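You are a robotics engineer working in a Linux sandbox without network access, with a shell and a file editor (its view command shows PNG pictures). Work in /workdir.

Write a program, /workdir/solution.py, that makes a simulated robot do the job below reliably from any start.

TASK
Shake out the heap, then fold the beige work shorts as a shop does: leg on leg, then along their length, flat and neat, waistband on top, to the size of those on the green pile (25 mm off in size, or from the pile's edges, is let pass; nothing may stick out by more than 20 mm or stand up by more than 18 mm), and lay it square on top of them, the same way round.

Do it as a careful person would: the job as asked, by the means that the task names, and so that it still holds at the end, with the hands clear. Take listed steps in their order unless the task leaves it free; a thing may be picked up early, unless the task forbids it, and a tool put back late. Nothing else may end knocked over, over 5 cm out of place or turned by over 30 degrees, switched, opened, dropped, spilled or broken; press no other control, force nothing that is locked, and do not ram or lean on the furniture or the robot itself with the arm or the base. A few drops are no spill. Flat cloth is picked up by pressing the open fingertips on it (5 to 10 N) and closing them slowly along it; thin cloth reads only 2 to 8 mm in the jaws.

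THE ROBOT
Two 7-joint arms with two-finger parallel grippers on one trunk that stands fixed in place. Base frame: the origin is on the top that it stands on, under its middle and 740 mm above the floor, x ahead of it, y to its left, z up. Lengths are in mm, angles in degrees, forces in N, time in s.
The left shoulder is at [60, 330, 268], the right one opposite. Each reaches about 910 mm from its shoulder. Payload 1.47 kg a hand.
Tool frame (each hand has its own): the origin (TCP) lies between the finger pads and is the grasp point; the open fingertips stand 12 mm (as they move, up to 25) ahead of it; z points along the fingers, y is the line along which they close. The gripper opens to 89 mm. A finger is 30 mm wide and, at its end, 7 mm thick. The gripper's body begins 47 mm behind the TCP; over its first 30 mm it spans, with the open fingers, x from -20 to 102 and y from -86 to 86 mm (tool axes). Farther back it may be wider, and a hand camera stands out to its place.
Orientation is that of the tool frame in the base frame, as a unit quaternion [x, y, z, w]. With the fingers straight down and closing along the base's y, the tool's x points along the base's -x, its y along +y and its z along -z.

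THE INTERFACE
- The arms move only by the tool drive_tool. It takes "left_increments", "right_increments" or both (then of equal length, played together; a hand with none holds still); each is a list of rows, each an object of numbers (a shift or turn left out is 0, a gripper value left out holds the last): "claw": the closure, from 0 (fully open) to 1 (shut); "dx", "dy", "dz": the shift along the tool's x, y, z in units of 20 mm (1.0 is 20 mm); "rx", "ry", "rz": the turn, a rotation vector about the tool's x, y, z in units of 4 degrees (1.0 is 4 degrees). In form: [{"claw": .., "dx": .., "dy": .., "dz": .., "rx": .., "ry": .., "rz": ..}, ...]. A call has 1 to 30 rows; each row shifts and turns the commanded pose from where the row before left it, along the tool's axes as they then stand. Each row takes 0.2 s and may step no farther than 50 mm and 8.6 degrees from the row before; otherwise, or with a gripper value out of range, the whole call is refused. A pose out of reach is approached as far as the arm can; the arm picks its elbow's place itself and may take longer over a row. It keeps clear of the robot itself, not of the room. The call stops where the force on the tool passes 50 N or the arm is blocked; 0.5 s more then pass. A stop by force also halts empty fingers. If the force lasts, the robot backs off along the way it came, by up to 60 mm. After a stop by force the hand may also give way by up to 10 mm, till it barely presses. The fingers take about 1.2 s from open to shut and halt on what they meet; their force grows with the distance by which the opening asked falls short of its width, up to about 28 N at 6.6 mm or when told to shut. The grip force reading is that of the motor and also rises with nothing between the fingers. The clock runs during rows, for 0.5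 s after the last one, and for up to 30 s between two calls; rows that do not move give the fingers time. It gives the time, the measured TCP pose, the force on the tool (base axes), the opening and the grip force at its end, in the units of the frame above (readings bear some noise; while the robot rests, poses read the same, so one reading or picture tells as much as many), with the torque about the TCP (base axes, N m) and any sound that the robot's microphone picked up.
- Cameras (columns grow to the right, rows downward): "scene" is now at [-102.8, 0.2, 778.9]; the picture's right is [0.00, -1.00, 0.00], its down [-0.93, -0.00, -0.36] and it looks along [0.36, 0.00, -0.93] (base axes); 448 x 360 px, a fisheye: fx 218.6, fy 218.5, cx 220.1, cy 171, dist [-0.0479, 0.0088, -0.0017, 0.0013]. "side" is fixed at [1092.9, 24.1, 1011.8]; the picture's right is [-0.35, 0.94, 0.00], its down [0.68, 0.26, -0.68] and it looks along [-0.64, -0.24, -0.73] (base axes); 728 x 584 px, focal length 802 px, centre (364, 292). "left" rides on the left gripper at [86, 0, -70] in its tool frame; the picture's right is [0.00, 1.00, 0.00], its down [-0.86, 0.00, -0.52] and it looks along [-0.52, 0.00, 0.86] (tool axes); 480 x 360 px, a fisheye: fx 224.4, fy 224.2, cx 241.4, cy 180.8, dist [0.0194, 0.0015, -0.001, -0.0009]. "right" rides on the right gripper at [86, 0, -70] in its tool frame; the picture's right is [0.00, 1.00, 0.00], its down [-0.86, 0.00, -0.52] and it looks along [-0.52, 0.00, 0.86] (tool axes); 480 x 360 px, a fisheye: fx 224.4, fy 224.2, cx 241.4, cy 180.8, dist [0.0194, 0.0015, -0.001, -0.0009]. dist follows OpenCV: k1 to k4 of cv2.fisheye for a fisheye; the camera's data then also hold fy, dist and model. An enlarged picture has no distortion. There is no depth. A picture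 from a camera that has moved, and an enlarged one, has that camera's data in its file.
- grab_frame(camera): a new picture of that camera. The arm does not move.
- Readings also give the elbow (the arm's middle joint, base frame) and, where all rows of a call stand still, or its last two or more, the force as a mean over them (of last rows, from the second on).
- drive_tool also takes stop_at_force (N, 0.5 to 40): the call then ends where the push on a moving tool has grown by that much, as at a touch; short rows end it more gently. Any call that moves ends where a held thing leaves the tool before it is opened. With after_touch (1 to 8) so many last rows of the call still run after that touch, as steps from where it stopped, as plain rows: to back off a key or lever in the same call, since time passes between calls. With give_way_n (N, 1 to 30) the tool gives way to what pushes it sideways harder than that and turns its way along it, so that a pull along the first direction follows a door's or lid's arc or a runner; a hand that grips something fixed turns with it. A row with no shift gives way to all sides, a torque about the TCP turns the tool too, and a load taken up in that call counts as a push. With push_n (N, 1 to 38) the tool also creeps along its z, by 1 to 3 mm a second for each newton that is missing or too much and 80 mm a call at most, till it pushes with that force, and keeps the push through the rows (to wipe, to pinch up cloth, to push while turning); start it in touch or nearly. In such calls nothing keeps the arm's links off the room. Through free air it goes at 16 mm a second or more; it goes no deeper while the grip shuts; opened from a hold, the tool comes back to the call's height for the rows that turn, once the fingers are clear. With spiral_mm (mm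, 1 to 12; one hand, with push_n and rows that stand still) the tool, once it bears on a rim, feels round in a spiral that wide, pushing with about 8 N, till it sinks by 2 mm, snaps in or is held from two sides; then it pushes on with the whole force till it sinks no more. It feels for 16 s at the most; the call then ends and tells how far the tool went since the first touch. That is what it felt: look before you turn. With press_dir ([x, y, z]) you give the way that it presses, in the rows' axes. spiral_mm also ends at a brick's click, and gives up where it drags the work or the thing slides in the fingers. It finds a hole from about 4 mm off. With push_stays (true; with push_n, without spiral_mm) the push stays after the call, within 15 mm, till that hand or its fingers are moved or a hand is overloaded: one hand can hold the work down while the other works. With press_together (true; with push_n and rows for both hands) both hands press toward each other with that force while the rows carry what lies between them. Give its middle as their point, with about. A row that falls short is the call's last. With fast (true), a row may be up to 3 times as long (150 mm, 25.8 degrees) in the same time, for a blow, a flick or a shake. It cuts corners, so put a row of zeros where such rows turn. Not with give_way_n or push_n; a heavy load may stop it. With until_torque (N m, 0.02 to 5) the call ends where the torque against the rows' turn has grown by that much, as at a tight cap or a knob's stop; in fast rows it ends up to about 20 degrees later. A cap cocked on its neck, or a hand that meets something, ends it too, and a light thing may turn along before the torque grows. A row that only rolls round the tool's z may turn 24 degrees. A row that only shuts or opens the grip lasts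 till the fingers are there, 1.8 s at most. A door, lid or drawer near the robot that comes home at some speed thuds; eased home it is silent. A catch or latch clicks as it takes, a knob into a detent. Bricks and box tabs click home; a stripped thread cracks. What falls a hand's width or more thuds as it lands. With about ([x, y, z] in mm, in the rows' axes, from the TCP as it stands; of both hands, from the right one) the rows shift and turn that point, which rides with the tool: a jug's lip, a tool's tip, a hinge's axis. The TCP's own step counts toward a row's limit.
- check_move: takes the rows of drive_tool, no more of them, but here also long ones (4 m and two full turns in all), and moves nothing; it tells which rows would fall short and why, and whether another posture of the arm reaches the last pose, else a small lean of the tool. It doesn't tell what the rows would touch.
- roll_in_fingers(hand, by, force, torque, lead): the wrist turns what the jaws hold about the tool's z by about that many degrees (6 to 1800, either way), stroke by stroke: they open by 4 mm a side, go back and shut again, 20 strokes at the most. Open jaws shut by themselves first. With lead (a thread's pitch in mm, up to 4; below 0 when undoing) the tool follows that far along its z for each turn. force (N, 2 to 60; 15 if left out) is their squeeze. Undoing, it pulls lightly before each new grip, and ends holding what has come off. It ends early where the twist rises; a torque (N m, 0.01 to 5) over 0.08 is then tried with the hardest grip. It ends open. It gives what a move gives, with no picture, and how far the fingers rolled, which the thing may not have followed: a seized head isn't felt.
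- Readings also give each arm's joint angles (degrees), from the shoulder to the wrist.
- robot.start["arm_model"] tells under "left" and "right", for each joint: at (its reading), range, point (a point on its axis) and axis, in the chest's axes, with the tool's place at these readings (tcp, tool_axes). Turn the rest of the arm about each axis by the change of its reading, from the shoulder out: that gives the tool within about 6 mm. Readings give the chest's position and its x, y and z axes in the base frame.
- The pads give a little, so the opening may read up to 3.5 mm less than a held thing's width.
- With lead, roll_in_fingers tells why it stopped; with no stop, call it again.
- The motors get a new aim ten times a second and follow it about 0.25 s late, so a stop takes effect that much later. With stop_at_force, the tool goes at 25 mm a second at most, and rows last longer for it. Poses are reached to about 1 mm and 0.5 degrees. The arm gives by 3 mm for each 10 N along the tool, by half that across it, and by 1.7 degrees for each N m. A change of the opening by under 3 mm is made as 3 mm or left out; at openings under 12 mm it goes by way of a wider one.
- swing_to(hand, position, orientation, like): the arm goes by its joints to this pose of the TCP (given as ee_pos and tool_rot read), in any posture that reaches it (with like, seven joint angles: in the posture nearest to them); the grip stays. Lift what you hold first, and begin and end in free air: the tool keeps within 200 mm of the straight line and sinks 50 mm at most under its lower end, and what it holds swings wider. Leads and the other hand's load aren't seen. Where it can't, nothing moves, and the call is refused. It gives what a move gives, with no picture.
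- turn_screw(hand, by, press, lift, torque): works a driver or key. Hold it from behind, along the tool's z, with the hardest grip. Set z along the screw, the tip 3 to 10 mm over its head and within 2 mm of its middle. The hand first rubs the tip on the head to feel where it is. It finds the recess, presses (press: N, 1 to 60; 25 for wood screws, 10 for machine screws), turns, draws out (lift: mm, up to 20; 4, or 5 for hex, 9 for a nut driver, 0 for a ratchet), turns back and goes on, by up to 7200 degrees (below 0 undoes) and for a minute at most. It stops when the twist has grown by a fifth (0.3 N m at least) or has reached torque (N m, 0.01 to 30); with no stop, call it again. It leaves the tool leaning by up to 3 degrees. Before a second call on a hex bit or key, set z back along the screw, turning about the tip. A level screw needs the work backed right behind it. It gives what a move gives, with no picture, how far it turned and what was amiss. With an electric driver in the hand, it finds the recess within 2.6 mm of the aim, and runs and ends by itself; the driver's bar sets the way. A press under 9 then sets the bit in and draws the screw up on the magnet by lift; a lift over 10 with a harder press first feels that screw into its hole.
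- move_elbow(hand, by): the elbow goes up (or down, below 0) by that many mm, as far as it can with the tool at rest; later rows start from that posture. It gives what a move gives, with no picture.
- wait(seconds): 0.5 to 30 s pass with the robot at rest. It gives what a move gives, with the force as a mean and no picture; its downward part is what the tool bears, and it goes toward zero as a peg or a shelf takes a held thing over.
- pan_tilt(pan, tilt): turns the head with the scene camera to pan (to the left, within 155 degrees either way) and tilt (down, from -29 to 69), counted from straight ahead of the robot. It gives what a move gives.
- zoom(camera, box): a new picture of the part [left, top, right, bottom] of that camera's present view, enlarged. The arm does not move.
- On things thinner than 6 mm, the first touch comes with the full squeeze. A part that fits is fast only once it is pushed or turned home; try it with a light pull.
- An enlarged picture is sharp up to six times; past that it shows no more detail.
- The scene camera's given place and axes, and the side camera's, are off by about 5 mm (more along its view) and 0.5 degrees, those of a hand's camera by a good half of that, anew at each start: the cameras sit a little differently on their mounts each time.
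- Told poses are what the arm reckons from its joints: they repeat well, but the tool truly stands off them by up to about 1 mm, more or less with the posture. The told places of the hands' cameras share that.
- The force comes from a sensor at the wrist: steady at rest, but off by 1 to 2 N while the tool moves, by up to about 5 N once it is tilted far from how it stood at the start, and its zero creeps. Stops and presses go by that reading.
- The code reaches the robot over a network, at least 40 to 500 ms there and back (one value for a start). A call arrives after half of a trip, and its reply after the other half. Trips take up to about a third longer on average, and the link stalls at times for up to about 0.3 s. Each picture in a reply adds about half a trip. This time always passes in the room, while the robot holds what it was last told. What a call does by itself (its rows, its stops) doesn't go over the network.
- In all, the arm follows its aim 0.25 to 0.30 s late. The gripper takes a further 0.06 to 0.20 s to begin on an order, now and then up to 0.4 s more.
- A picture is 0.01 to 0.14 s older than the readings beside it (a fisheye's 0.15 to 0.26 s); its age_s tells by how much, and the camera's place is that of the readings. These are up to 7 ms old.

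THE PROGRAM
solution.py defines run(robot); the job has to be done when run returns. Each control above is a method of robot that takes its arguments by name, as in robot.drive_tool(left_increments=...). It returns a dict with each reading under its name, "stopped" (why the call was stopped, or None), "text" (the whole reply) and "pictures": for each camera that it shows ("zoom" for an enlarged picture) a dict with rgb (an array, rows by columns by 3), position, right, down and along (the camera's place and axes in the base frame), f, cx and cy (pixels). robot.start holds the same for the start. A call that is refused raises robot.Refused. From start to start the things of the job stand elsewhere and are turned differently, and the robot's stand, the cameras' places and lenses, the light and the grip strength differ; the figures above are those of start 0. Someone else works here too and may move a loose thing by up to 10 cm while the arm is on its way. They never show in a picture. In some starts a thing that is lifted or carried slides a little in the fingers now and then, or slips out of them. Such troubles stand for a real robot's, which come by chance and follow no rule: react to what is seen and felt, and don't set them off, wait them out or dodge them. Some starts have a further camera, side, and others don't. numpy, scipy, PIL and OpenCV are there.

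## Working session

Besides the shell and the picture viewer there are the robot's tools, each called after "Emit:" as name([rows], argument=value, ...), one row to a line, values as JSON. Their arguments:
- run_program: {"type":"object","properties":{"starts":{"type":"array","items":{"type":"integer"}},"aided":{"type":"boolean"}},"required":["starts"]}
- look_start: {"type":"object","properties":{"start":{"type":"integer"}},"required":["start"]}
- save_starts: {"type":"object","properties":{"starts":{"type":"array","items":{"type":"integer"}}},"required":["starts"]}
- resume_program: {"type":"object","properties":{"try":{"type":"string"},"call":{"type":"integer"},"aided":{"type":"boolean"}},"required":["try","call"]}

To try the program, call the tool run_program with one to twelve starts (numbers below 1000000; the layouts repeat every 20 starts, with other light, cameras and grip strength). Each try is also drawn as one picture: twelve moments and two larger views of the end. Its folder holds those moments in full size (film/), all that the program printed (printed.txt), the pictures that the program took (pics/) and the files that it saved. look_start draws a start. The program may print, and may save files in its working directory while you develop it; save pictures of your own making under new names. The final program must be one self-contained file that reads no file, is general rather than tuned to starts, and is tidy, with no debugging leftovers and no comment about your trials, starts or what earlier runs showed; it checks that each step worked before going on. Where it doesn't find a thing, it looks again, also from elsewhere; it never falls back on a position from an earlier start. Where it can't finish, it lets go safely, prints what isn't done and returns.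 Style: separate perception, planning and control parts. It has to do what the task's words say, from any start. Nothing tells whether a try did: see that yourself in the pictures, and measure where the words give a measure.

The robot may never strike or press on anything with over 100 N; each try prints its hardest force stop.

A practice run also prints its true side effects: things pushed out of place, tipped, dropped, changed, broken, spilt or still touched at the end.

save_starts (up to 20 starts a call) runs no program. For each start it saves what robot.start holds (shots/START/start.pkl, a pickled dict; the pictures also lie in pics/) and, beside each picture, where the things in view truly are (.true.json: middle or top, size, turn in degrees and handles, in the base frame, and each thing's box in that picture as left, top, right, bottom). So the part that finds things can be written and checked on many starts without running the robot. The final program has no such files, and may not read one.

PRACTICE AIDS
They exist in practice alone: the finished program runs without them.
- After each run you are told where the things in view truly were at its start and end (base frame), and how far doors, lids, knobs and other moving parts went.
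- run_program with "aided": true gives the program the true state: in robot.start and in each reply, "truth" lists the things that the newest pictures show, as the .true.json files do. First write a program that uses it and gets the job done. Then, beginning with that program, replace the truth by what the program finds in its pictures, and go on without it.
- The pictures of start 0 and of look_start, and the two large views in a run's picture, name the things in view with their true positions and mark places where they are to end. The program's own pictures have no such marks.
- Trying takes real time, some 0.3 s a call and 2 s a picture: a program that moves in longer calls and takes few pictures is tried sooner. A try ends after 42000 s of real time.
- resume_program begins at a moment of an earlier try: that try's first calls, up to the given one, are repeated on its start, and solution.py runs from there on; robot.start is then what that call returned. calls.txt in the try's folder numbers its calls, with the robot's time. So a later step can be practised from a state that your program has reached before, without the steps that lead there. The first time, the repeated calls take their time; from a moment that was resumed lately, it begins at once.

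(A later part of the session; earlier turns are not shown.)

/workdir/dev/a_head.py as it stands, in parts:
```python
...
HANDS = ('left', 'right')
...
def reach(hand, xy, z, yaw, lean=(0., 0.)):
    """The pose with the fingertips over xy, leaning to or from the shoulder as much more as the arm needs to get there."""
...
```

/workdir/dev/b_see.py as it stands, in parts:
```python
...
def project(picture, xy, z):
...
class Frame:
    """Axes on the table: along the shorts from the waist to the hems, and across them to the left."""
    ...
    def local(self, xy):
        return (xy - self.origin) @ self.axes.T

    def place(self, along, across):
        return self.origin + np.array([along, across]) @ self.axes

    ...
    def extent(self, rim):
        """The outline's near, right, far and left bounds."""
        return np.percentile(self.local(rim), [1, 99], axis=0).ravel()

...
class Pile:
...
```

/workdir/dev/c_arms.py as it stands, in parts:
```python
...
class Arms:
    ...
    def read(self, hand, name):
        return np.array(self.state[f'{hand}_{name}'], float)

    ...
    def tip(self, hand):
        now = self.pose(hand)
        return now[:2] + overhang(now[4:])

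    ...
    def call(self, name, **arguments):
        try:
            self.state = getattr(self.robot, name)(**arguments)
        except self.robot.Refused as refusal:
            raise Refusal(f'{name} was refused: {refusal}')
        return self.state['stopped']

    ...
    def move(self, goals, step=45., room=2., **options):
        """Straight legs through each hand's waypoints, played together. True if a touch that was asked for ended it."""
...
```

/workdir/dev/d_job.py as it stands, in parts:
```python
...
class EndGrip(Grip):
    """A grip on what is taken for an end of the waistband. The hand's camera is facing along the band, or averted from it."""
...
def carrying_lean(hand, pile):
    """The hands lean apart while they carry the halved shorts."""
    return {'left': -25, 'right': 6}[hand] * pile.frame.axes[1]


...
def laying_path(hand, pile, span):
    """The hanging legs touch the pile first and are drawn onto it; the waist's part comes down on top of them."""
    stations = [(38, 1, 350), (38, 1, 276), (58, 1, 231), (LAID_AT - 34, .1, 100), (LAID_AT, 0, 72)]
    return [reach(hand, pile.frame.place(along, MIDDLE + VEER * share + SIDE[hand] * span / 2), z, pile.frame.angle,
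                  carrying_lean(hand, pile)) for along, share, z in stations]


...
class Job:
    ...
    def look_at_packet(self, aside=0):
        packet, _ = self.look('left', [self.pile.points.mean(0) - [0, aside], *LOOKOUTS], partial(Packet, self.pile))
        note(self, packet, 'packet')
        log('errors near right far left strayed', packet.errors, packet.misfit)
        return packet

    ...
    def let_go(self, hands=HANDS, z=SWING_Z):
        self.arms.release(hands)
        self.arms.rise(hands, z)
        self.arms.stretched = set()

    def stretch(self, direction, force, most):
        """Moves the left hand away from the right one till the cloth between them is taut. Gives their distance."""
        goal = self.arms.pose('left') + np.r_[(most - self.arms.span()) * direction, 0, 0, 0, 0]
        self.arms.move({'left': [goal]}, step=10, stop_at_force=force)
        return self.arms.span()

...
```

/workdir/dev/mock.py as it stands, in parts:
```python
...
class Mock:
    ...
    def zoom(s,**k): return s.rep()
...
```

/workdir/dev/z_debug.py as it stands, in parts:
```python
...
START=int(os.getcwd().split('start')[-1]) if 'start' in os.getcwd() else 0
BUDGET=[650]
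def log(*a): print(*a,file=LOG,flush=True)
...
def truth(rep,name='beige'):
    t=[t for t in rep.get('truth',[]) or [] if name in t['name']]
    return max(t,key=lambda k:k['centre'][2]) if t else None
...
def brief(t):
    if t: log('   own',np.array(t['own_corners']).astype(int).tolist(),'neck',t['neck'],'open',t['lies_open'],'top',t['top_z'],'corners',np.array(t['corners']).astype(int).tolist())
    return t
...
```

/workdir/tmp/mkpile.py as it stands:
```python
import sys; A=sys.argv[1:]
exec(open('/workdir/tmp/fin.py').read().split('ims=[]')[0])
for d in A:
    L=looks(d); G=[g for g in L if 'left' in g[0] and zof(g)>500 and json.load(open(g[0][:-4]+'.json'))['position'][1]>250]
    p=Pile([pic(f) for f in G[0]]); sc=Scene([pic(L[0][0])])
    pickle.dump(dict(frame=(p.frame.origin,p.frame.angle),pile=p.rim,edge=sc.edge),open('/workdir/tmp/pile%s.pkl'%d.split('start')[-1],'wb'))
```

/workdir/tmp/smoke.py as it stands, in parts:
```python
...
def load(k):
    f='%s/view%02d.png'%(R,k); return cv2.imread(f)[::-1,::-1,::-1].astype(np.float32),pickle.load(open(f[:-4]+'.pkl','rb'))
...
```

View /workdir/tmp/m.png

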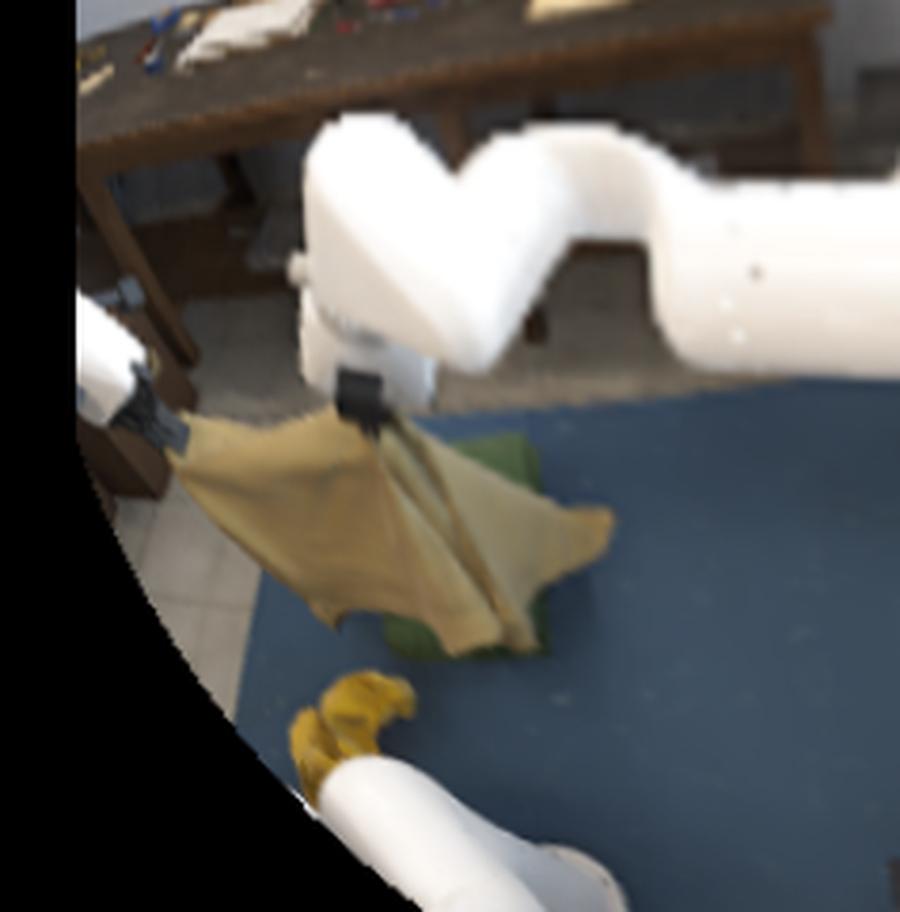

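```bash
cd /workdir; cat dev/b_see.py
```

```text
# ---------------------------------------------------------------- perception

WAIST, HIPS = 378., 515.  # the widths of such shorts when they lie flat
PILE_TOP = 32.
ORIGIN = np.array([40., -500.])
GRID = np.stack(np.meshgrid(np.arange(760.), np.arange(1260.), indexing='ij'), -1) + ORIGIN
TINTS = {'table': (-.25, .22), 'beige': (.17, -.39), 'green': (-.18, -.3), 'grey': (0, -.02), 'yellow': (.2, -1.5),
         'wood': (.55, -.45)}  # the logarithms of red and of blue over green


def camera_axes(picture):
    return np.array([picture['right'], picture['down'], picture['along']])


def project(picture, xy, z):
    points = np.concatenate([xy, np.full_like(xy[..., :1], z)], -1)
    q = (points - picture['position']) @ camera_axes(picture).T
    if picture.get('model') == 'fisheye':
        radius = np.hypot(q[..., 0], q[..., 1]) + 1e-9
        angle = np.arctan2(radius, q[..., 2])
        scale = angle * np.polyval([*picture['dist'][::-1], 1], angle ** 2) / radius
    else:
        scale = 1 / np.maximum(q[..., 2], 1e-3)
    return np.stack([picture['cx'] + picture['f'] * scale * q[..., 0],
                     picture['cy'] + picture.get('fy', picture['f']) * scale * q[..., 1]], -1)


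def plan_view(pictures, z):
    """The pictures laid on the level z, 1 mm a pixel; later ones cover earlier ones. The gripper's body is left out."""
    view = np.zeros((*GRID.shape[:2], 3), np.float32)
    best = np.full(GRID.shape[:2], -1.)
    for i, picture in enumerate(pictures):
        uv = project(picture, GRID, z).astype(np.float32)
        rows, columns = picture['rgb'].shape[:2] * np.array([.85 if picture.get('model') == 'fisheye' else 1, 1])
        inside = np.minimum(np.minimum(uv[..., 0], columns - 1 - uv[..., 0]), np.minimum(uv[..., 1], rows - 1 - uv[..., 1]))
        rank = np.where(inside > 1, inside + 1000 * (i > 0), -1)
        warped = cv2.remap(picture['rgb'], uv[..., 0], uv[..., 1], cv2.INTER_CUBIC)
        view[rank > best] = warped[rank > best]
        best = np.maximum(best, rank)
    return view


def at(image, xy):
    """The image's values at these places of the table."""
    index = np.moveaxis(np.asarray(xy) - ORIGIN, -1, 0)
    return ndi.map_coordinates(np.asarray(image, np.float32), index, order=1, mode='nearest')


def blur(image, sigma):
    return cv2.GaussianBlur(image, (0, 0), sigma)


def sort_colours(view):
    """A mask for each tint, after taking out the colour cast by the blue table. Pale is what bright light makes of beige."""
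    smooth = blur(view, 1.2)
    tint = np.log((smooth[..., [0, 2]] + 4) / (smooth[..., 1:2] + 4))
    lit = view.max(-1) > 22
    table = lit & (tint[..., 1] - tint[..., 0] > .25)
    if table.sum() > 5000:
        tint -= np.clip(np.median(tint[table], 0) - TINTS['table'], -.15, .15) * .7
    weight = np.array([1.5, 1], np.float32)
    nearest = np.argmin([np.linalg.norm((tint - np.float32(t)) * weight, axis=-1) for t in TINTS.values()], 0)
    red, green, blue = np.moveaxis(smooth, -1, 0)
    warmth = np.where(red > 220, 16, np.maximum(16, 1.1 * (red - green)))
    pale = (red > 165) & (red > green - 4) & (green > blue + warmth) & (blue > .6 * red)
    return {'pale': pale} | {name: lit & (nearest == i) & (~pale | (name == 'beige')) for i, name in enumerate(TINTS)}


def disc(radius):
    return cv2.getStructuringElement(cv2.MORPH_ELLIPSE, (2 * radius + 1,) * 2)


def solid(mask, radius):
    """The mask without its specks and threads."""
    return cv2.morphologyEx(mask.astype(np.uint8), cv2.MORPH_OPEN, disc(radius))


def around(mask, radius):
    return cv2.dilate(solid(mask, 4), disc(radius)) > 0


def largest(mask, within=True):
    mask = cv2.morphologyEx(solid(mask, 3), cv2.MORPH_CLOSE, disc(2))
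    labels, count = ndi.label(mask)
    if count == 0:
        return mask > 0
    sizes = ndi.sum(mask & within, labels, np.arange(1, count + 1))
    return ndi.binary_fill_holes(labels == 1 + np.argmax(sizes))


def far_edge(table):
    """How far ahead the table's top ends."""
    band = (GRID[0, :, 1] > -440) & (GRID[0, :, 1] < 400)
    share = table[:, band].mean(1)
    return GRID[np.flatnonzero(ndi.minimum_filter1d(share, 5) > .1).max(initial=0), 0, 0] + 3


def outline(mask):
    """The mask's rim in steps of 1 mm, counter-clockwise."""
    rim = max(cv2.findContours(mask.astype(np.uint8), cv2.RETR_EXTERNAL, cv2.CHAIN_APPROX_NONE)[0], key=len)
    rim = ndi.gaussian_filter1d(rim[:, 0, ::-1] + ORIGIN, 2, axis=0, mode='wrap')
    if np.sum(rim[:, 0] * np.roll(rim[:, 1], -1) - rim[:, 1] * np.roll(rim[:, 0], -1)) < 0:
        rim = rim[::-1]
    rim = np.vstack([rim, rim[:1]])
    along = np.r_[0, np.cumsum(np.linalg.norm(np.diff(rim, axis=0), axis=1))]
    return np.stack([np.interp(np.arange(along[-1]), along, rim[:, k]) for k in (0, 1)], -1)


class Spot:
    """A place on the outline, and the way from it into the cloth."""

    def __init__(self, tip, inward):
        self.tip, self.inward = tip, inward


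class Corner(Spot):
    """A corner of the outline. An edge of it is free unless it soon runs under a fold."""

    def __init__(self, rim, index):
        near, far = ([rim[(index + sense * np.arange(*span)) % len(rim)] for sense in (1, -1)] for span in ((5, 17), (6, 32)))
        self.edges = [unit(arm[-4:].mean(0) - arm[:4].mean(0)) for arm in near]
        self.angle = np.degrees(np.arccos(np.clip(self.edges[0] @ self.edges[1], -1, 1)))
        inward = unit(unit(far[0].mean(0) - rim[index]) + unit(far[1].mean(0) - rim[index]))
        super().__init__(rim[index] - 2 * inward, inward)
        self.stitches, self.band = 0., left_of(inward)
        turns = [bends(rim, 8)[(index + sense * np.arange(45)) % len(rim)] for sense in (1, -1)]
        self.pointedness = max(turn[:5].max() for turn in turns)
        self.free_edges = [edge for edge, turn in zip(self.edges, turns) if turn.min() > -35 or turn.argmin() >= 30]

    def examine(self, picture):
        """Finds out from an enlargement whether the waistband ends here, and on which side it runs."""
        light = np.log(picture['rgb'].mean(-1, dtype=np.float32) + 8)
        strengths = [self.stitching(picture, light, edge, sense) for edge, sense in zip(self.edges, (1, -1))]
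        self.stitches = max(strengths)
        self.band = left_of(self.inward) * (-1 if strengths[0] > strengths[1] else 1)

    def hand(self):
        """The hand on whose side this end of the waistband comes to lie without being turned over."""
        return 'right' if self.band @ left_of(self.inward) > 0 else 'left'

    def merit(self):
        """How much this looks like an end of the waistband."""
        return min(self.stitches, 30) - max(0, self.angle - 98) - max(0, 58 - self.pointedness)

    def is_likely(self):
        return self.stitches >= 15 and 66 <= self.angle <= 122

    def is_sure(self):
        return self.stitches >= 22 and 75 <= self.angle <= 106

    def stitching(self, picture, light, edge, sense):
        """Over how many mm the waistband's double line of stitches runs beside this edge."""
        along, across = np.meshgrid(np.arange(-6., 44), np.arange(24., 52, .5), indexing='ij')
        best = 0
        for skew in range(-24, 25, 4):
            way = heading(bearing(edge) + skew)
            uv = project(picture, self.tip + along[..., None] * way + across[..., None] * sense * left_of(way), 5)
            strip = ndi.gaussian_filter(ndi.map_coordinates(light, [uv[..., 1], uv[..., 0]], order=1), (3, 1))
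            for half in (4, 5, 6):
                outer, first, middle, second, inner = (strip[:, 12 + k * half:44 + k * half] for k in range(-2, 3))
                depth = np.minimum(np.minimum(outer, middle) - first, np.minimum(inner, middle) - second)
                depth = ndi.maximum_filter1d(depth, 3, axis=1)
                best = max(best, np.clip((depth - .004) / .02, 0, 1).sum(0).max())
        return best


def bends(rim, reach_mm):
    """How far the outline turns left at each of its points."""
    ahead, behind = np.roll(rim, -reach_mm, 0) - rim, rim - np.roll(rim, reach_mm, 0)
    return np.degrees(np.arctan2(np.sum(left_of(behind) * ahead, 1), np.sum(ahead * behind, 1)))


def corners(rim):
    bend = bends(rim, 18)
    peaks = (bend > 35) & (bend == ndi.maximum_filter1d(bend, 41, mode='wrap'))
    return [Corner(rim, i) for i in np.flatnonzero(peaks)]


def box_over(picture, places, z):
    """The box in the picture that holds these places at the level z."""
    uv = project(picture, places, z)
    rows, columns = picture['rgb'].shape[:2]
    low = np.clip(uv.min(0), 0, [columns - 30, rows - 30])
    return np.r_[low, np.clip(uv.max(0), low + 30, [columns, rows])].round().astype(int).tolist()


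def box_round(picture, middle, radius):
    return box_over(picture, middle + radius * np.array([[1., 1], [1, -1], [-1, 1], [-1, -1]]), 5)


def tiles(picture, points, size=430):
    """Boxes in the picture whose enlargements cover these places of the table."""
    low, high = points.min(0) - 25, points.max(0) + 25
    cuts = [np.linspace(a, b, 1 + int(np.ceil((b - a) / size))) for a, b in zip(low, high)]
    rows, columns = picture['rgb'].shape[:2]
    for xs in zip(cuts[0], cuts[0][1:]):
        for ys in zip(cuts[1], cuts[1][1:]):
            uv = project(picture, np.array([[x, y] for x in xs for y in ys]), 5)
            box = np.clip([uv.min(0) - 3, uv.max(0) + 3], 0, [columns, rows])
            if (box[1] - box[0]).min() > 20:
                yield box.ravel().round().astype(int).tolist()


def washed_out(view, beige, edge, hands):
    """Where the light turns the cloth white. The arms, which rise outward from their hands, are white too."""
    white = (view.min(-1) > 215) & (GRID[..., 0] < edge + 20) & (GRID[..., 1] > WALL_Y + 30) & (GRID[..., 0] > 140)
    for tip in hands:
        white &= (GRID - tip) @ unit(tip - [420, -80]) < -30
    return ndi.binary_propagation(white & around(beige, 18), mask=white & around(beige, 150))


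class Scene:
    """The shorts, as one look from above shows them at that level, perhaps held by hands or expected near a place."""

    def __init__(self, pictures, level=10, hands=(), near=None):
        self.view = plan_view(pictures, level)
        self.colours = sort_colours(self.view)
        self.edge = far_edge(self.colours['table'])
        beige = self.colours['beige'] | self.colours['pale'] & (GRID[..., 0] < self.edge)
        beige = (beige | washed_out(self.view, beige, self.edge, hands)) & ~around(self.colours['yellow'], 12)
        self.cloth = largest(beige, GRID[..., 0] < self.edge - 10 if near is None else np.linalg.norm(GRID - near, axis=-1) < 90)
        self.points = GRID[self.cloth]
        if len(self.points) < 10000:
            raise Setback('the shorts are not in sight')
        self.rim = outline(self.cloth)
        self.corners = corners(self.rim)

    def corner_at(self, place):
        """The corner that was let go at this place. If it lies tucked in, the outline's sharpest bend there stands for it."""
        distances = np.linalg.norm(self.rim - place, axis=1)
        within = distances.min() + 35
        found = [corner for corner in self.corners if np.linalg.norm(corner.tip - place) < within]
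        found = found or [Corner(self.rim, np.argmax(np.where(distances < within, bends(self.rim, 30), -180)))]
        return min(found, key=lambda corner: np.linalg.norm(corner.tip - place))

    def near_side(self, holder):
        """The way across the shorts that trail from this place, toward the robot."""
        across = left_of(unit(self.points.mean(0) - holder))
        return -across * np.sign(across[0])

    def thick_spot(self, near):
        """The spot on the outline, near this place, that has plenty of cloth behind it."""
        depth = ndi.distance_transform_edt(self.cloth)
        inner = GRID[depth >= min(45, depth.max())]
        middle = inner[np.argmin(np.linalg.norm(inner - near, axis=1))]
        tip = self.rim[np.argmin(np.linalg.norm(self.rim - middle, axis=1))]
        return Spot(tip, unit(middle - tip))


class Frame:
    """Axes on the table: along the shorts from the waist to the hems, and across them to the left."""

    def __init__(self, origin, angle):
        self.origin, self.angle = origin, angle
        self.axes = np.array([heading(angle), heading(angle + 90)])

    def local(self, xy):
        return (xy - self.origin) @ self.axes.T

    def place(self, along, across):
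        return self.origin + np.array([along, across]) @ self.axes

    def sides(self, rim, stations):
        """How far to the left the outline's right and left edges are, at these distances from the waist."""
        local = self.local(rim)
        cuts = [local[np.abs(local[:, 0] - along) < 2, 1] for along in stations]
        return np.array([(cut.min(), cut.max()) if len(cut) else (0, 0) for cut in cuts]).T

    def extent(self, rim):
        """The outline's near, right, far and left bounds."""
        return np.percentile(self.local(rim), [1, 99], axis=0).ravel()

    def edge_spot(self, rim, along, side):
        """The place on the outline's left (1) or right (-1) edge, so far from the waist."""
        before, here, after = self.sides(rim, (along - 15, along, along + 15))[int(side > 0)]
        edge = unit(self.place(along + 15, after) - self.place(along - 15, before))
        return Spot(self.place(along, here), -side * left_of(edge))


def square_to_right_edge(rim):
    """The frame of folded shorts: at their near end, on their straight right edge."""
    counts = []
    for angle in np.arange(-30, 30.1, .5):
        across = rim @ heading(angle + 90)
        counts.append((np.clip(1 - (across - np.percentile(across, 3)) / 6, 0, 1).sum(), angle))
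    angle = max(counts)[1]
    local = Frame(np.zeros(2), angle).local(rim)
    right = np.percentile(local[:, 1], 8)
    near = np.percentile(local[(local[:, 1] > right + 25) & (local[:, 1] < right + 150), 0], 20)
    return Frame(Frame(np.zeros(2), angle).place(near, right), angle)


class Pile:
    def __init__(self, pictures):
        self.view = plan_view(pictures, PILE_TOP)
        green = largest(sort_colours(self.view)['green'])
        if green.sum() < 30000:
            raise Setback('the green pile is not in sight')
        self.points, self.rim = GRID[green], outline(green)
        self.frame = square_to_right_edge(self.rim)
        self.extent = self.frame.extent(self.rim)

    def beyond(self, xy):
        """How far these places are outside the pile's bounds."""
        local = self.frame.local(xy)
        return np.maximum(self.extent[:2] - local, local - self.extent[2:]).max(-1)


class Packet(Scene):
    """The folded shorts on the pile."""

    def __init__(self, pile, pictures):
        super().__init__(pictures, PILE_TOP + 15)
        self.frame, self.extent = pile.frame, pile.frame.extent(self.rim)
        errors = self.extent - pile.extent
        strayed = pile.beyond(GRID[largest(self.colours['green'])]).max(initial=0)
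        self.misfit = max(*np.abs(errors), *np.abs(errors[2:] - errors[:2]), strayed)
        self.errors = np.r_[errors, strayed]  # debug

    def top_edge(self, along):
        """How far to the left the top layer reaches, so far from the pile's near end."""
        near, right, far, _ = self.extent
        return right + np.interp(along, (near, far - 50), (WAIST / 2 - 15, HIPS / 2))


def grain(picture, xy, z):
    """The fine pattern of light and dark that the picture shows at these places, if they are at the level z."""
    uv = project(picture, xy, z).astype(np.float32)
    light = np.log(cv2.remap(picture['rgb'], uv[..., 0], uv[..., 1], cv2.INTER_LINEAR).mean(-1, dtype=np.float32) + 8)
    fine = blur(light, .8) - blur(light, 4)
    return fine / np.sqrt(blur(fine ** 2, 3) + 1e-7)


def surface(pictures, places, levels, within):
    """The level at which three pictures show the same grain, and where that is sure: in large patches without steps."""
    likeness, least = [], []
    for z in levels:
        a, b, c = (grain(picture, places, z) for picture in pictures)
        pairs = [blur(product, 6) for product in (a * b, b * c, c * a)]
        likeness.append(np.mean(pairs, 0))
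        least.append(np.min(pairs, 0))
    best = np.argmax(likeness, 0)
    matched = np.take_along_axis(np.array(least), best[None], 0)[0] > .3
    patches, _ = ndi.label(within & matched & (ndi.morphological_gradient(levels[best], 3) <= 4))
    return levels[best], (patches > 0) & (np.bincount(patches.ravel())[patches] > 1500)


class Relief:
    """How far the packet's top stands above its flat parts."""

    def __init__(self, packet, pictures):
        near, right, far, left = packet.extent
        local = np.stack(np.meshgrid(np.arange(near, far), np.arange(right, left), indexing='ij'), -1)
        self.places = packet.frame.origin + local @ packet.frame.axes
        inside = at(ndi.distance_transform_edt(packet.cloth), self.places) > 6
        on_top = inside & (local[..., 1] < packet.top_edge(local[..., 0]))
        heights, known = surface(pictures, self.places, PILE_TOP + np.arange(64), on_top)
        flat = np.percentile(heights[known], 35) if known.any() else 0
        self.rise = blur(ndi.median_filter(np.where(known, heights - flat, 0), 11), 2)
        log('relief known %.2f flat %.0f rise %.1f' % (known.sum() / on_top.sum(), flat, self.rise.max()))

    def humps(self, least, count=12):
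        """The highest places, a fingertip apart, from the near side on."""
        rise, found = self.rise.copy(), []
        while rise.max() > least and len(found) < count:
            found.append(self.places[np.unravel_index(rise.argmax(), rise.shape)])
            rise[np.linalg.norm(self.places - found[-1], axis=-1) < 22] = 0
        return sorted(found, key=lambda xy: xy[0])


def mirror_frame(scene, left, right):
    """The frame on the middle of the waist about which the outline is most alike, and how far its halves differ."""
    rim = scene.rim[scene.rim[:, 0] < scene.edge - 15][::3]
    distance = ndi.distance_transform_edt(scene.cloth) + ndi.distance_transform_edt(~scene.cloth)
    options = []
    for turn in np.arange(-6, 6.1, .5):
        angle = bearing(left - right) - 90 + turn
        for shift in range(-12, 13, 2):
            frame = Frame((left + right) / 2 + shift * heading(angle + 90), angle)
            mirrored = frame.origin + (frame.local(rim) * [1, -1]) @ frame.axes
            misses = at(distance, mirrored) * (mirrored[:, 0] < scene.edge - 15)
            options.append((misses.mean(), np.percentile(misses, 95), frame))
    _, miss, frame = min(options, key=lambda option: option[0])
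    return frame, miss


class Lay:
    """The shorts as they lie after being drawn onto the table by the waistband, whose ends were let go at these places."""

    def __init__(self, scene, ends):
        self.scene = scene
        self.corners = {hand: scene.corner_at(ends[hand]) for hand in HANDS}
        left, right = (self.corners[hand].tip for hand in HANDS)
        self.corners['left'].band, self.corners['right'].band = unit(right - left), unit(left - right)
        self.waist = np.linalg.norm(left - right)
        self.frame, self.lopsided = mirror_frame(scene, left, right)
        self.hips = np.ptp(self.frame.sides(scene.rim, [250]))
        log('lay', left, right, self.waist, self.frame.origin, self.frame.angle, self.lopsided, self.hips)

    def shows_waist(self):
        return WAIST - 70 < self.waist < WAIST + 25

    def is_wide(self, leeway=1.):
        return self.shows_waist() and self.hips > HIPS - 20 * leeway

    def is_flat(self, leeway):
        return self.is_wide(leeway) and self.waist > WAIST - 48 and self.lopsided < 10 + 4 * leeway

    def halving_error(self, halved):
        """How far the outline of the halved shorts is from that of this lay's left half."""
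        length = min(440, self.frame.local(np.array([self.scene.edge - 25, self.frame.origin[1] + 140]))[0])
        stations = np.arange(40, length, 20)
        right, left = self.frame.sides(halved.rim, stations)
        wanted = self.frame.sides(self.scene.rim, stations)[1]
        near = self.frame.extent(halved.rim)[0]
        log('half right', right.round(), 'left', (left - wanted).round(), 'near', near)
        return max(np.abs(left - wanted).max(), -right.min(), np.abs(right[stations < 240]).max(), -near)
```

```bash
cd /workdir; cat > tmp/hang.py <<'E'
import sys,re,numpy as np
for r in sys.argv[1:]:
    try: L=open(r+'/log.txt').read().split('\n')
    except: continue
    for i,l in enumerate(L):
        if l.startswith('VIEW') and ' half ' in l and 'own' in L[i+1]:
            own=np.array(eval(re.search(r'own (\[\[.*?\]\])',L[i+1]).group(1)))[:,:2]
            f=[k for k in L[i:i+6] if k.startswith('F2')]
            if not f: continue
            g=np.array([float(x) for x in re.findall(r'-?\d+\.\d*',f[0])]).reshape(2,2)
            rest=L[i:i+60]
            j=[k for k,x in enumerate(rest) if x.startswith('span')]
            if not j: continue
            j=j[0]
            def P(x): return re.findall(r'[LR](\[.*?\]) F(\[.*?\])',x)
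            err=[x for x in rest if x.startswith('errors')]
            print(r[-8:],'own',own.tolist(),'len',np.round(np.linalg.norm(own[0]-own[3])),np.round(np.linalg.norm(own[1]-own[2])),'hem-grip',np.linalg.norm(own[:2]-g[1],axis=1).round(),'g',g.round().tolist(),rest[j][:9],err and err[0][34:70])
            print('     ',P(rest[j-1]),P(rest[j+1]))
E
python3 tmp/hang.py runs/057_*; grep -h "^pile" runs/057_start164/log.txt; grep -h "^lay" runs/057_*/log.txt
```

```text
start162 own [[620, 220], [595, 225], [221, 137], [238, 140]] len 390.0 384.0 hem-grip [165. 140.] g [[455.0, -39.0], [455.0, 214.0]] span 206.  [  2.1  -3.3  -0.8 -11.9   0. ] 11.
      [('[466, 204, 355, 0, 1, -25]', '[-0.4 -1.8 -1. ]'), ('[465, -19, 354, 0, -1, 6]', '[ 0.2  1.8 -1.2]')] [('[284, 516, 350, 3, 1, -25]', '[-0.2 -0.7 -0.7]'), ('[293, 292, 350, 3, 3, 14]', '[ 0.   0.5 -1.3]')]
start163 own [[607, 181], [585, 208], [231, 124], [237, 111]] len 377.0 364.0 hem-grip [153. 131.] g [[453.0, -57.0], [454.0, 197.0]] span 202.  [-4.6  4.2  9.3 -6.4  0. ] 13.87950
      [('[463, 182, 355, -1, 1, -25]', '[-0.6 -1.1 -1.7]'), ('[463, -38, 354, 0, 0, 6]', '[-0.5  1.9 -1.1]')] [('[277, 507, 350, 3, 2, -25]', '[-0.6  0.1 -1.6]'), ('[287, 287, 351, 2, 2, 13]', '[ 0.7  0.8 -0.6]')]
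start164 own [[662, 262], [660, 281], [197, 163], [202, 156]] len 472.0 478.0 hem-grip [247. 247.] g [[422.0, -17.0], [416.0, 243.0]] span 220.  [ -4.3 -99.6 -21.1  -6.3   0. ] 99.
      [('[426, 240, 355, 1, 2, -25]', '[-0.2 -1.1 -0.8]'), ('[431, 2, 354, 1, -1, 6]', '[ 0.5  1.1 -1.9]')] [('[356, 589, 349, 5, 2, -25]', '[ 0.   0.  -1.1]'), ('[370, 346, 352, 5, 10, 29]', '[ 0.4  0.  -0.9]')]
start165 own [[667, 259], [662, 278], [196, 166], [209, 159]] len 469.0 479.0 hem-grip [242. 239.] g [[427.0, -11.0], [425.0, 246.0]] span 207.  [-8.  -3.5  0.8 -8.3  0. ] 8.770170
      [('[437, 232, 354, 0, -1, -25]', '[-0.7 -1.7 -1.2]'), ('[436, 8, 353, 1, 0, 6]', '[-0.1  1.6 -0.8]')] [('[386, 562, 351, -2, -1, -25]', '[-0.5 -0.2 -1.4]'), ('[374, 332, 350, -2, 10, 27]', '[-0.3  0.2 -0.8]')]
start167 own [[713, 179], [698, 178], [246, 99], [252, 92]] len 469.0 459.0 hem-grip [238. 223.] g [[469.0, -84.0], [475.0, 171.0]] span 205.  [-2.9 -0.   6.  -2.1  0. ] 8.939776
      [('[485, 158, 354, -1, 1, -25]', '[-0.5 -2.2 -0.3]'), ('[480, -64, 354, -1, -1, 6]', '[-0.3  1.5 -1.1]')] [('[369, 478, 350, 1, 0, -25]', '[-0.4 -0.9 -0.2]'), ('[372, 255, 351, 1, 4, 14]', '[ 0.3  0.  -1.2]')]
start168 own [[703, 218], [703, 230], [231, 130], [240, 121]] len 473.0 482.0 hem-grip [248. 249.] g [[454.0, -52.0], [455.0, 204.0]] span 204.  [-7.4  2.3  1.6 -1.6  0. ] 9.011721
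      [('[466, 188, 354, 0, 0, -25]', '[ 0.5 -1.8 -2. ]'), ('[464, -33, 354, 0, 0, 6]', '[ 0.2  2.5 -1.2]')] [('[398, 506, 351, 1, 1, -25]', '[ 0.5 -0.2 -2.4]'), ('[400, 281, 350, 1, 7, 20]', '[ 0.2  1.  -0.5]')]
start170 own [[661, 284], [659, 287], [192, 164], [204, 155]] len 475.0 483.0 hem-grip [240. 238.] g [[428.0, 3.0], [423.0, 253.0]] span 191.  [ -0.4 -10.5   8.9  -8.9   0. ] 10.
      [('[434, 232, 354, 1, 0, -25]', '[ 0.2 -1.4 -1.4]'), ('[438, 24, 354, 1, 0, 6]', '[-0.5  2.2 -0.9]')] [('[375, 556, 351, 1, 1, -25]', '[ 0.1  0.  -1.4]'), ('[377, 341, 351, 1, 10, 29]', '[ 0.5  0.5 -0.8]')]
start171 own [[664, 234], [651, 225], [221, 144], [228, 117]] len 451.0 438.0 hem-grip [220. 206.] g [[446.0, -37.0], [445.0, 215.0]] span 205.  [ 2.1 -1.2 14.3 -0.8  0. ] 14.31523
      [('[457, 206, 355, 0, -1, -25]', '[ 0.  -2.1 -1.1]'), ('[455, -18, 354, 0, 0, 6]', '[-0.2  2.  -1.1]')] [('[330, 519, 352, -1, -1, -25]', '[-0.5 -1.2 -0.9]'), ('[322, 295, 350, -1, 4, 16]', '[-0.2  1.2 -1.6]')]
start173 own [[691, 222], [692, 230], [216, 137], [224, 129]] len 476.0 485.0 hem-grip [251. 252.] g [[437.0, -43.0], [441.0, 210.0]] span 220.  [-1.2 -1.6 -0.1  8.   0. ] 9.594544
      [('[449, 215, 356, -1, 2, -25]', '[-0.1 -2.2 -1.6]'), ('[448, -23, 355, -1, -1, 6]', '[-0.1  2.3 -0.6]')] [('[381, 532, 350, 4, 1, -25]', '[-0.3 -0.9 -1.4]'), ('[393, 291, 350, 4, 7, 21]', '[ 0.7  0.9 -0.1]')]
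start175 own [[617, 225], [595, 242], [205, 164], [218, 137]] len 409.0 398.0 hem-grip [187. 166.] g [[428.0, -27.0], [430.0, 229.0]] span 221.  [-5.7  3.   1.4 -2.4  0. ] 7.065720
      [('[438, 231, 354, 0, 3, -25]', '[-0.3 -2.4 -1.5]'), ('[438, -8, 353, 0, -1, 6]', '[ 0.   2.5 -0.5]')] [('[259, 590, 349, 8, 4, -25]', '[ 0.5 -0.3 -1.4]'), ('[291, 350, 350, 8, 6, 25]', '[-0.2  0.7 -0.5]')]
start176 own [[669, 264], [671, 266], [200, 169], [207, 154]] len 475.0 481.0 hem-grip [245. 247.] g [[426.0, -9.0], [425.0, 245.0]] span 204.  [ 1.1 -0.4  4.5 -0.9  0. ] 4.547660
      [('[437, 230, 355, 0, -2, -25]', '[-0.4 -1.5 -0.9]'), ('[434, 9, 355, 0, 0, 6]', '[ 0.   1.2 -0.9]')] [('[366, 548, 351, -3, -1, -25]', '[-0.1 -1.  -0.6]'), ('[353, 324, 351, -3, 8, 23]', '[-0.1  0.1 -0.8]')]
start179 own [[615, 193], [592, 216], [222, 134], [239, 116]] len 384.0 379.0 hem-grip [162. 140.] g [[451.0, -54.0], [453.0, 200.0]] span 232.  [-3.3  2.6 -3.1 -7.   0. ] 9.603916
      [('[461, 216, 355, -1, 2, -25]', '[ 0.1 -1.3 -0.7]'), ('[462, -34, 354, 0, -1, 6]', '[-0.4  2.  -1.9]')] [('[279, 533, 350, 5, 2, -25]', '[ 0.4 -0.2 -0.8]'), ('[300, 284, 350, 5, 2, 14]', '[-0.1  0.9 -1.8]')]
pile [339.2 326.8] 5.5 [ -1.   -0.9 275.7 303.8]
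pile [338.3 328.2] 5.0 [ -0.6  -1.8 276.  303.2]
lay [228.9 143.4] [ 228.5 -219.6] 362.98669463820767 [228.7 -42.1] -0.05678434102571828 4.856862 519.2436334495899
lay [228.2 129.1] [ 226.7 -223.7] 352.85317845842206 [227.4 -57.3] -0.23853041245303075 6.2009344 512.4580629839829
lay [193.3 162. ] [ 198.5 -194.3] 356.3862482308994 [196.  -20.2] 1.335878820989393 7.0955434 521.8923228904691
lay [202.7 175.3] [ 199.2 -188.9] 364.18966118128156 [201.  -14.8] 0.4466727286384753 6.7660522 523.8718951787585
lay [244.3 101.5] [ 241.5 -259.4] 360.89045340535625 [242.8 -83. ] -1.4537306246424322 7.029454 518.1339064940375
lay [227.2 131.1] [ 227.9 -234.4] 365.5150543793973 [227.6 -53.6] -0.38541711729737926 5.5823045 523.3590504667214
lay [200.3 175.5] [ 204.8 -193.1] 368.58187808496507 [202.7 -14.8] 1.2077093979304436 5.9948587 523.3761199510961
lay [219.4 145.5] [ 220.9 -220.4] 365.9252483275924 [220.2 -43.5] 0.22766674932759656 8.043491 516.487525004725
lay [211.9 143.8] [ 209.6 -217.4] 361.11465031646605 [210.6 -44.8] -0.8767833933872282 6.517701 519.2567540212315
lay [201.8 163.6] [ 202.5 -193.3] 356.8709879435165 [202.1 -24.9] -0.3933150293319585 7.526184 510.5075972944595
lay [199.1 171.5] [ 199.9 -196.6] 368.03764559305114 [199.5 -16.6] 0.13557296024664822 7.4610324 522.8263998514078
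lay [226.8 140.5] [ 223.9 -231.2] 371.7303564934764 [225.3 -51.3] -0.43481953860505484 7.6755443 507.2169320793401
```

```bash
cd /workdir; cat dev/c_arms.py; cat dev/x_r.py; cat dev/mk.sh; cat dev/x_exp.py
```

```text
# ---------------------------------------------------------------- control

SWING_Z = 150.  # lower down, a move by the joints might touch the table


class Arms:
    def __init__(self, robot):
        self.robot, self.state = robot, robot.start
        self.chains = {hand: Chain(hand, robot.start) for hand in HANDS}
        self.holding = {}       # the grips of the hands that hold the shorts, the older one first
        self.stretched = set()  # the hands that are to work with the elbow swung in

    def read(self, hand, name):
        return np.array(self.state[f'{hand}_{name}'], float)

    def pose(self, hand, yaw_near=None):
        if yaw_near is None:
            yaw_near = self.chains[hand].yaw_guess(self.read(hand, 'joint angles'))
        return pose_of(self.read(hand, 'ee_pos'), self.read(hand, 'tool_rot'), yaw_near)

    def tip(self, hand):
        now = self.pose(hand)
        return now[:2] + overhang(now[4:])

    def span(self):
        return np.linalg.norm(self.tip('left') - self.tip('right'))

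    def call(self, name, **arguments):
        try:
            self.state = getattr(self.robot, name)(**arguments)
        except self.robot.Refused as refusal:
            raise Refusal(f'{name} was refused: {refusal}')
        return self.state['stopped']

    def forget(self, hands):
        self.holding = {hand: grip for hand, grip in self.holding.items() if hand not in hands}

    def check_hold(self):
        if empty := [hand for hand in self.holding if self.read(hand, 'width') < .6]:
            self.forget(empty)
            raise Setback(f'the {empty[0]} hand has lost the shorts')

    def rows(self, hand, path):
        place, turn, rows = self.read(hand, 'ee_pos'), Rot.from_quat(self.read(hand, 'tool_rot')), []
        for target in path:
            shift = turn.inv().apply(target[:3] - place) / 20
            spin = (turn.inv() * rotation(target)).as_rotvec(degrees=True) / 4
            rows.append(dict(zip(('dx', 'dy', 'dz', 'rx', 'ry', 'rz'), map(float, (*shift, *spin)))))
            place, turn = target[:3], rotation(target)
        return rows

    def move(self, goals, step=45., room=2., **options):
        """Straight legs through each hand's waypoints, played together. True if a touch that was asked for ended it."""
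        paths = sample({hand: np.vstack([self.pose(hand), ways]) for hand, ways in goals.items()}, step, 8)
        while any(paths.values()):
            for hand, path in paths.items():
                self.make_room(hand, path, room)
            count = 30 if options else min(self.foreseeable(hand, path) for hand, path in paths.items())
            parts, paths = ({hand: path[part] for hand, path in paths.items()} for part in (np.s_[:count], np.s_[count:]))
            rows = {f'{hand}_increments': self.rows(hand, part) for hand, part in parts.items()}
            stopped = self.call('drive_tool', **rows, **options)
            self.check_hold()
            if stopped and 'stop_at_force' in options and 'as was asked' in stopped:
                return True
            if stopped:
                raise Setback(stopped)
            for hand, part in parts.items():
                if np.linalg.norm(part[-1][:3] - self.read(hand, 'ee_pos')) > 15:
                    raise Setback(f'the {hand} arm fell short')
        return False

    def foreseeable(self, hand, path):
        """How many steps to go at once: few near the shoulder's dead point, where the elbow may stray toward the wall."""
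        postures, _ = self.chains[hand].follow(self.read(hand, 'joint angles'), path[:26])
        return next((i + 4 for i, q in enumerate(postures) if hand == 'right' and off_dead_point(q) < .33), 30)

    def make_room(self, hand, path, wanted):
        """Takes another posture first, if high enough for that, where the present one lacks room along this path."""
        chain, joints = self.chains[hand], self.read(hand, 'joint angles')
        room = chain.follow(joints, sample({hand: np.array([self.pose(hand), *path])}, 45, 10)[hand])[1]
        if room < min(wanted, chain.room(joints) - 5):
            ways = [self.pose(hand), *path]
            better = self.foresee(hand, ways)[1]
            log('make_room', hand, room, better)
            if better > max(room + 10, -10) and ways[0][2] > SWING_Z:
                with suppress(Refusal):
                    return self.swing(hand, ways)
            if room < -10:
                raise Setback(f'the {hand} arm has no room for its move')

    def foresee(self, hand, ways, others_joints=None):
        """The posture to begin these waypoints in and the least room along them, with the other arm at rest."""
        if others_joints is None:
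            others_joints = self.read(other(hand), 'joint angles')
        body = self.chains[other(hand)].body(others_joints)
        return self.chains[hand].best_posture(ways, self.read(hand, 'joint angles'), hand in self.stretched, body)

    def swing(self, hand, ways, joints=None):
        if joints is None:
            joints, _ = self.foresee(hand, ways)
        stopped = self.call('swing_to', hand=hand, position=ways[0][:3].tolist(),
                            orientation=rotation(ways[0]).as_quat().tolist(), like=joints.tolist())
        if stopped:
            raise Setback(stopped)
        self.check_hold()

    def begin(self, hand, ways, joints=None):
        """Goes through free air to the first waypoint, in the posture that suits all of them."""
        self.rise([hand])
        try:
            self.swing(hand, ways, joints)
        except Refusal:
            log('refused', hand, ways[0])
            middle = (self.pose(hand) + ways[0]) / 2
            out = middle[:2] - BASE[hand]
            self.swing(hand, [reach(hand, BASE[hand] + unit(out) * max(np.linalg.norm(out), 430), 380, middle[3])])
            try:
                self.swing(hand, ways, joints)
            except Refusal:
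                self.move({hand: ways[:1]}, room=15)

    def begin_both(self, ways):
        postures = best_pair(self.chains, ways, self.stretched)
        for hand in HANDS[::-1]:
            self.begin(hand, ways[hand], postures[hand])

    def jaws(self, openings):
        self.call('drive_tool', **{f'{hand}_increments': [{'claw': float(1 - mm / 89)}] for hand, mm in openings.items()})

    def pinch(self, grips, force=7):
        """Presses the open fingertips on the cloth and closes them along it."""
        self.jaws({grip.hand: grip.bite.opening for grip in grips})
        self.move({grip.hand: grip.approach()[1:] for grip in grips})
        rows = {}
        for grip in grips:
            opening, sweep = grip.bite.opening, grip.bite.sweep
            shift = sweep * np.sign(grip.inward @ heading(grip.yaw - 90)) / 160
            closing = [{'claw': float(1 - mm / 89), 'dy': float(shift)} for mm in np.linspace(opening, 12, 9)[1:]]
            rows[f'{grip.hand}_increments'] = [{'claw': 1 - opening / 89}] * 4 + closing + [{'claw': 1.}]
        self.call('drive_tool', push_n=force, **rows)
        self.move({grip.hand: [self.pose(grip.hand) + [0, 0, 8, 0, 0, 0]] for grip in grips})
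        self.tighten([grip.hand for grip in grips])
        self.holding |= {grip.hand: grip for grip in grips if self.read(grip.hand, 'width') > 1}

    def tighten(self, hands):
        """Jaws that have halted before their full squeeze are eased and shut again."""
        for _ in range(3):
            weak = [hand for hand in hands if self.read(hand, 'grasp_force') < 14]
            if not weak:
                return
            self.jaws({hand: self.read(hand, 'width') + 3 for hand in weak})
            self.jaws({hand: 0 for hand in weak})

    def release(self, hands, opening=40):
        """Opens the jaws and draws the fingers back out of the cloth."""
        self.forget(hands)
        self.jaws({hand: opening for hand in hands})
        if low := self.below(hands, SWING_Z):
            self.move({hand: [p - np.r_[rotation(p).apply([0, 0, 70]), 0, 0, 0]] for hand, p in low.items()}, 20, -np.inf)

    def rise(self, hands, z=SWING_Z):
        if low := self.below(hands, z - 10):
            self.move({hand: [reach(hand, p[:2], z, p[3])] for hand, p in low.items()}, room=-np.inf)

    def below(self, hands, z):
        return {hand: self.pose(hand) for hand in hands if self.pose(hand)[2] < z}
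import glob,json
def vary(): pass
def trouble(*a,**k): pass
def pic(f):
    p=json.load(open(f[:-4]+'.json')); p={a:(np.array(v) if isinstance(v,list) else v) for a,v in p.items()}; p['rgb']=cv2.imread(f)[...,::-1].copy(); return p
def resume(robot):
    job=Job(robot); i=pickle.load(open('/workdir/tmp/pile%d.pkl'%START,'rb'))
    p=job.pile=Pile.__new__(Pile); p.frame=Frame(*i['frame']); p.rim=p.points=i['pile']; p.extent=p.frame.extent(p.rim); job.edge=i['edge']
    return job,job.arms,p.frame
def held(hand,camera,trails):
    g=EndGrip.__new__(EndGrip); g.hand,g.camera,g.trails=hand,camera,trails; return g
_shake=Job.shake_out
def shake_out(job):
    if _shake(job): log('FLAT t=%.0f'%job.clock); raise Out()
Job.shake_out=shake_out
def _run(robot):
    job,a,F=resume(robot); G=[held('right','facing',0),held('left','averted',0)]
    a.holding={g.hand:g for g in G}; BUDGET[0]=job.clock
    a.call('wait',seconds=.5); span=a.span()+10; log('span',span)
    for h in HANDS: robot.grab_frame(camera=h)
    robot.pan_tilt(pan=0,tilt=30); peek(job,[130,110,340,260])
    sp=Spread(job.edge,job.pile,G); job.over_edge=True; wx=sp.draw[-1][0]
    a.move(sp.ways([sp.draw[0],(job.edge+50,125),(job.edge-60,125)],span),step=35); robot.grab_frame(camera='right'); peek(job,[130,170,340,300])
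    a.move(sp.ways([(wx+35,110)],span),step=35); robot.grab_frame(camera='right')
    a.move(sp.ways([(wx+12,80),(wx,42)],span),step=35); robot.grab_frame(camera='right')
    job.ends={h:a.tip(h) for h in HANDS}; job.let_go(); BUDGET[0]=1e4
    Lay(job.survey(),job.ends)
#!/bin/bash
cd /workdir/dev; cat a_head.py b_see.py c_arms.py d_job.py z_debug.py ${1:-x_exp.py} > ../solution.py; python3 -m pyflakes ../solution.py 2>/dev/null | head; python3 -c "import ast;ast.parse(open('../solution.py').read())"
def vary(): BUDGET[0]=330
def trouble(*a,**k): pass
_shake=Job.shake_out
def shake_out(job):
    lay=_shake(job)
    if lay:
        log('FLAT t=%.0f'%job.clock)
        if job.clock>300: raise Out()
    return lay
Job.shake_out=shake_out
_fin=Job.finish
def fin(job): _fin(job); log('DONE t=%.0f'%job.clock)
Job.finish=fin
```

```bash
cd /workdir; python3 tmp/mkpile.py runs/057_start164; cat runs/057_start164/pics/000_side.json | head -40 | tr -d '\n '; echo; cat runs/057_start164/pics/000_scene.json | tr -d '\n '; echo; cat > dev/x_r.py <<'E'
import glob,json
def vary(): pass
def trouble(*a,**k): pass
def pic(f):
    p=json.load(open(f[:-4]+'.json')); p={a:(np.array(v) if isinstance(v,list) else v) for a,v in p.items()}; p['rgb']=cv2.imread(f)[...,::-1].copy(); return p
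def resume(robot):
    job=Job(robot); i=pickle.load(open('/workdir/tmp/pile%d.pkl'%START,'rb'))
    p=job.pile=Pile.__new__(Pile); p.frame=Frame(*i['frame']); p.rim=p.points=i['pile']; p.extent=p.frame.extent(p.rim); job.edge=i['edge']
    return job,job.arms,p.frame
def held(hand,camera,trails):
    g=EndGrip.__new__(EndGrip); g.hand,g.camera,g.trails=hand,camera,trails; return g
def _run(robot):
    job,a,F=resume(robot); pile=job.pile; G=[held('right','facing',0),held('left','averted',0)]
    a.holding={g.hand:g for g in G}; BUDGET[0]=1e4; a.stretched={'right'}
    side=pic('/workdir/keep/side164.png')
    def snap():
        m=(a.tip('left')+a.tip('right'))/2
        uv=np.vstack([project(side,m+np.array([[0,-260.],[0,260.]]),z) for z in (0.,400.)])
        box=np.r_[np.clip(uv.min(0),0,[700,550]),np.clip(uv.max(0),30,[728,584])].astype(int).tolist()
        brief(truth(robot.zoom(camera='side',box=box)))
    LF=Frame(np.array([196.,-20.2]),1.336)
    lift={h:[reach(h,LF.place(236,LF.local(a.tip(h))[1]),z,LF.angle,carrying_lean(h,pile)*s) for z,s in ((100,.5),(355,1))] for h in HANDS}
    a.move(lift,step=30)
    span=job.stretch(LF.axes[1],2.5,a.span()+200)-4; log('span',span); snap()
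    ways={h:laying_path(h,pile,span) for h in HANDS}
    a.move({h:w[:1] for h,w in ways.items()},step=30); snap(); snap(); snap()
    a.call('wait',seconds=.5); snap()
    a.call('wait',seconds=1.); snap()
    for i in (1,2,3,4):
        a.move({h:w[i:i+1] for h,w in ways.items()},step=25); snap()
    job.let_go(z=220); job.look_at_packet()
E
cp runs/057_start164/pics/000_side.png keep/side164.png; cp runs/057_start164/pics/000_side.json keep/side164.json; dev/mk.sh x_r.py
```

```text
{"position":[884.6,-439.4,587.2],"right":[0.4411,0.8974,0.0],"down":[0.5394,-0.2651,-0.7992],"along":[-0.7173,0.3526,-0.601],"f":769.2,"cx":364.0,"cy":292.0,"age_s":0.054}
{"position":[-70.7,-23.2,827.6],"right":[-0.2522,-0.9677,0.0],"down":[-0.5216,0.1359,-0.8423],"along":[0.8151,-0.2124,-0.539],"f":218.6,"cx":220.1,"cy":171.0,"fy":218.5,"dist":[-0.0479,0.0088,-0.0017,0.0013],"model":"fisheye","age_s":0.252}
```

Emit:
resume_program(try="057_start164", call=117, aided=true)

```text
start 164: the program ran to its end; ended at 237 s after 27 calls; force stops 0; side effects: none; picture: runs/058_start164/film.png
truly, at the start (base frame, mm): beige work shorts middle [516.0, -270.0, 30.0], its own corners (two of the hem, then the upper outer ends) [[565.0, -280.0, 1.0], [564.0, -168.0, 1.0], [449.0, -142.0, 4.0], [419.0, -283.0, 3.0]], the middle of its top edge [495.0, -188.0, 1.0], 19% lying open
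truly, at the end (base frame, mm): beige work shorts middle [457.0, 407.0, 43.0], its own corners (two of the hem, then the upper outer ends) [[395.0, 618.0, 41.0], [514.0, 261.0, 2.0], [308.0, 391.0, 23.0], [340.0, 494.0, 48.0]], the middle of its top edge [364.0, 311.0, 66.0], 35% lying open
```

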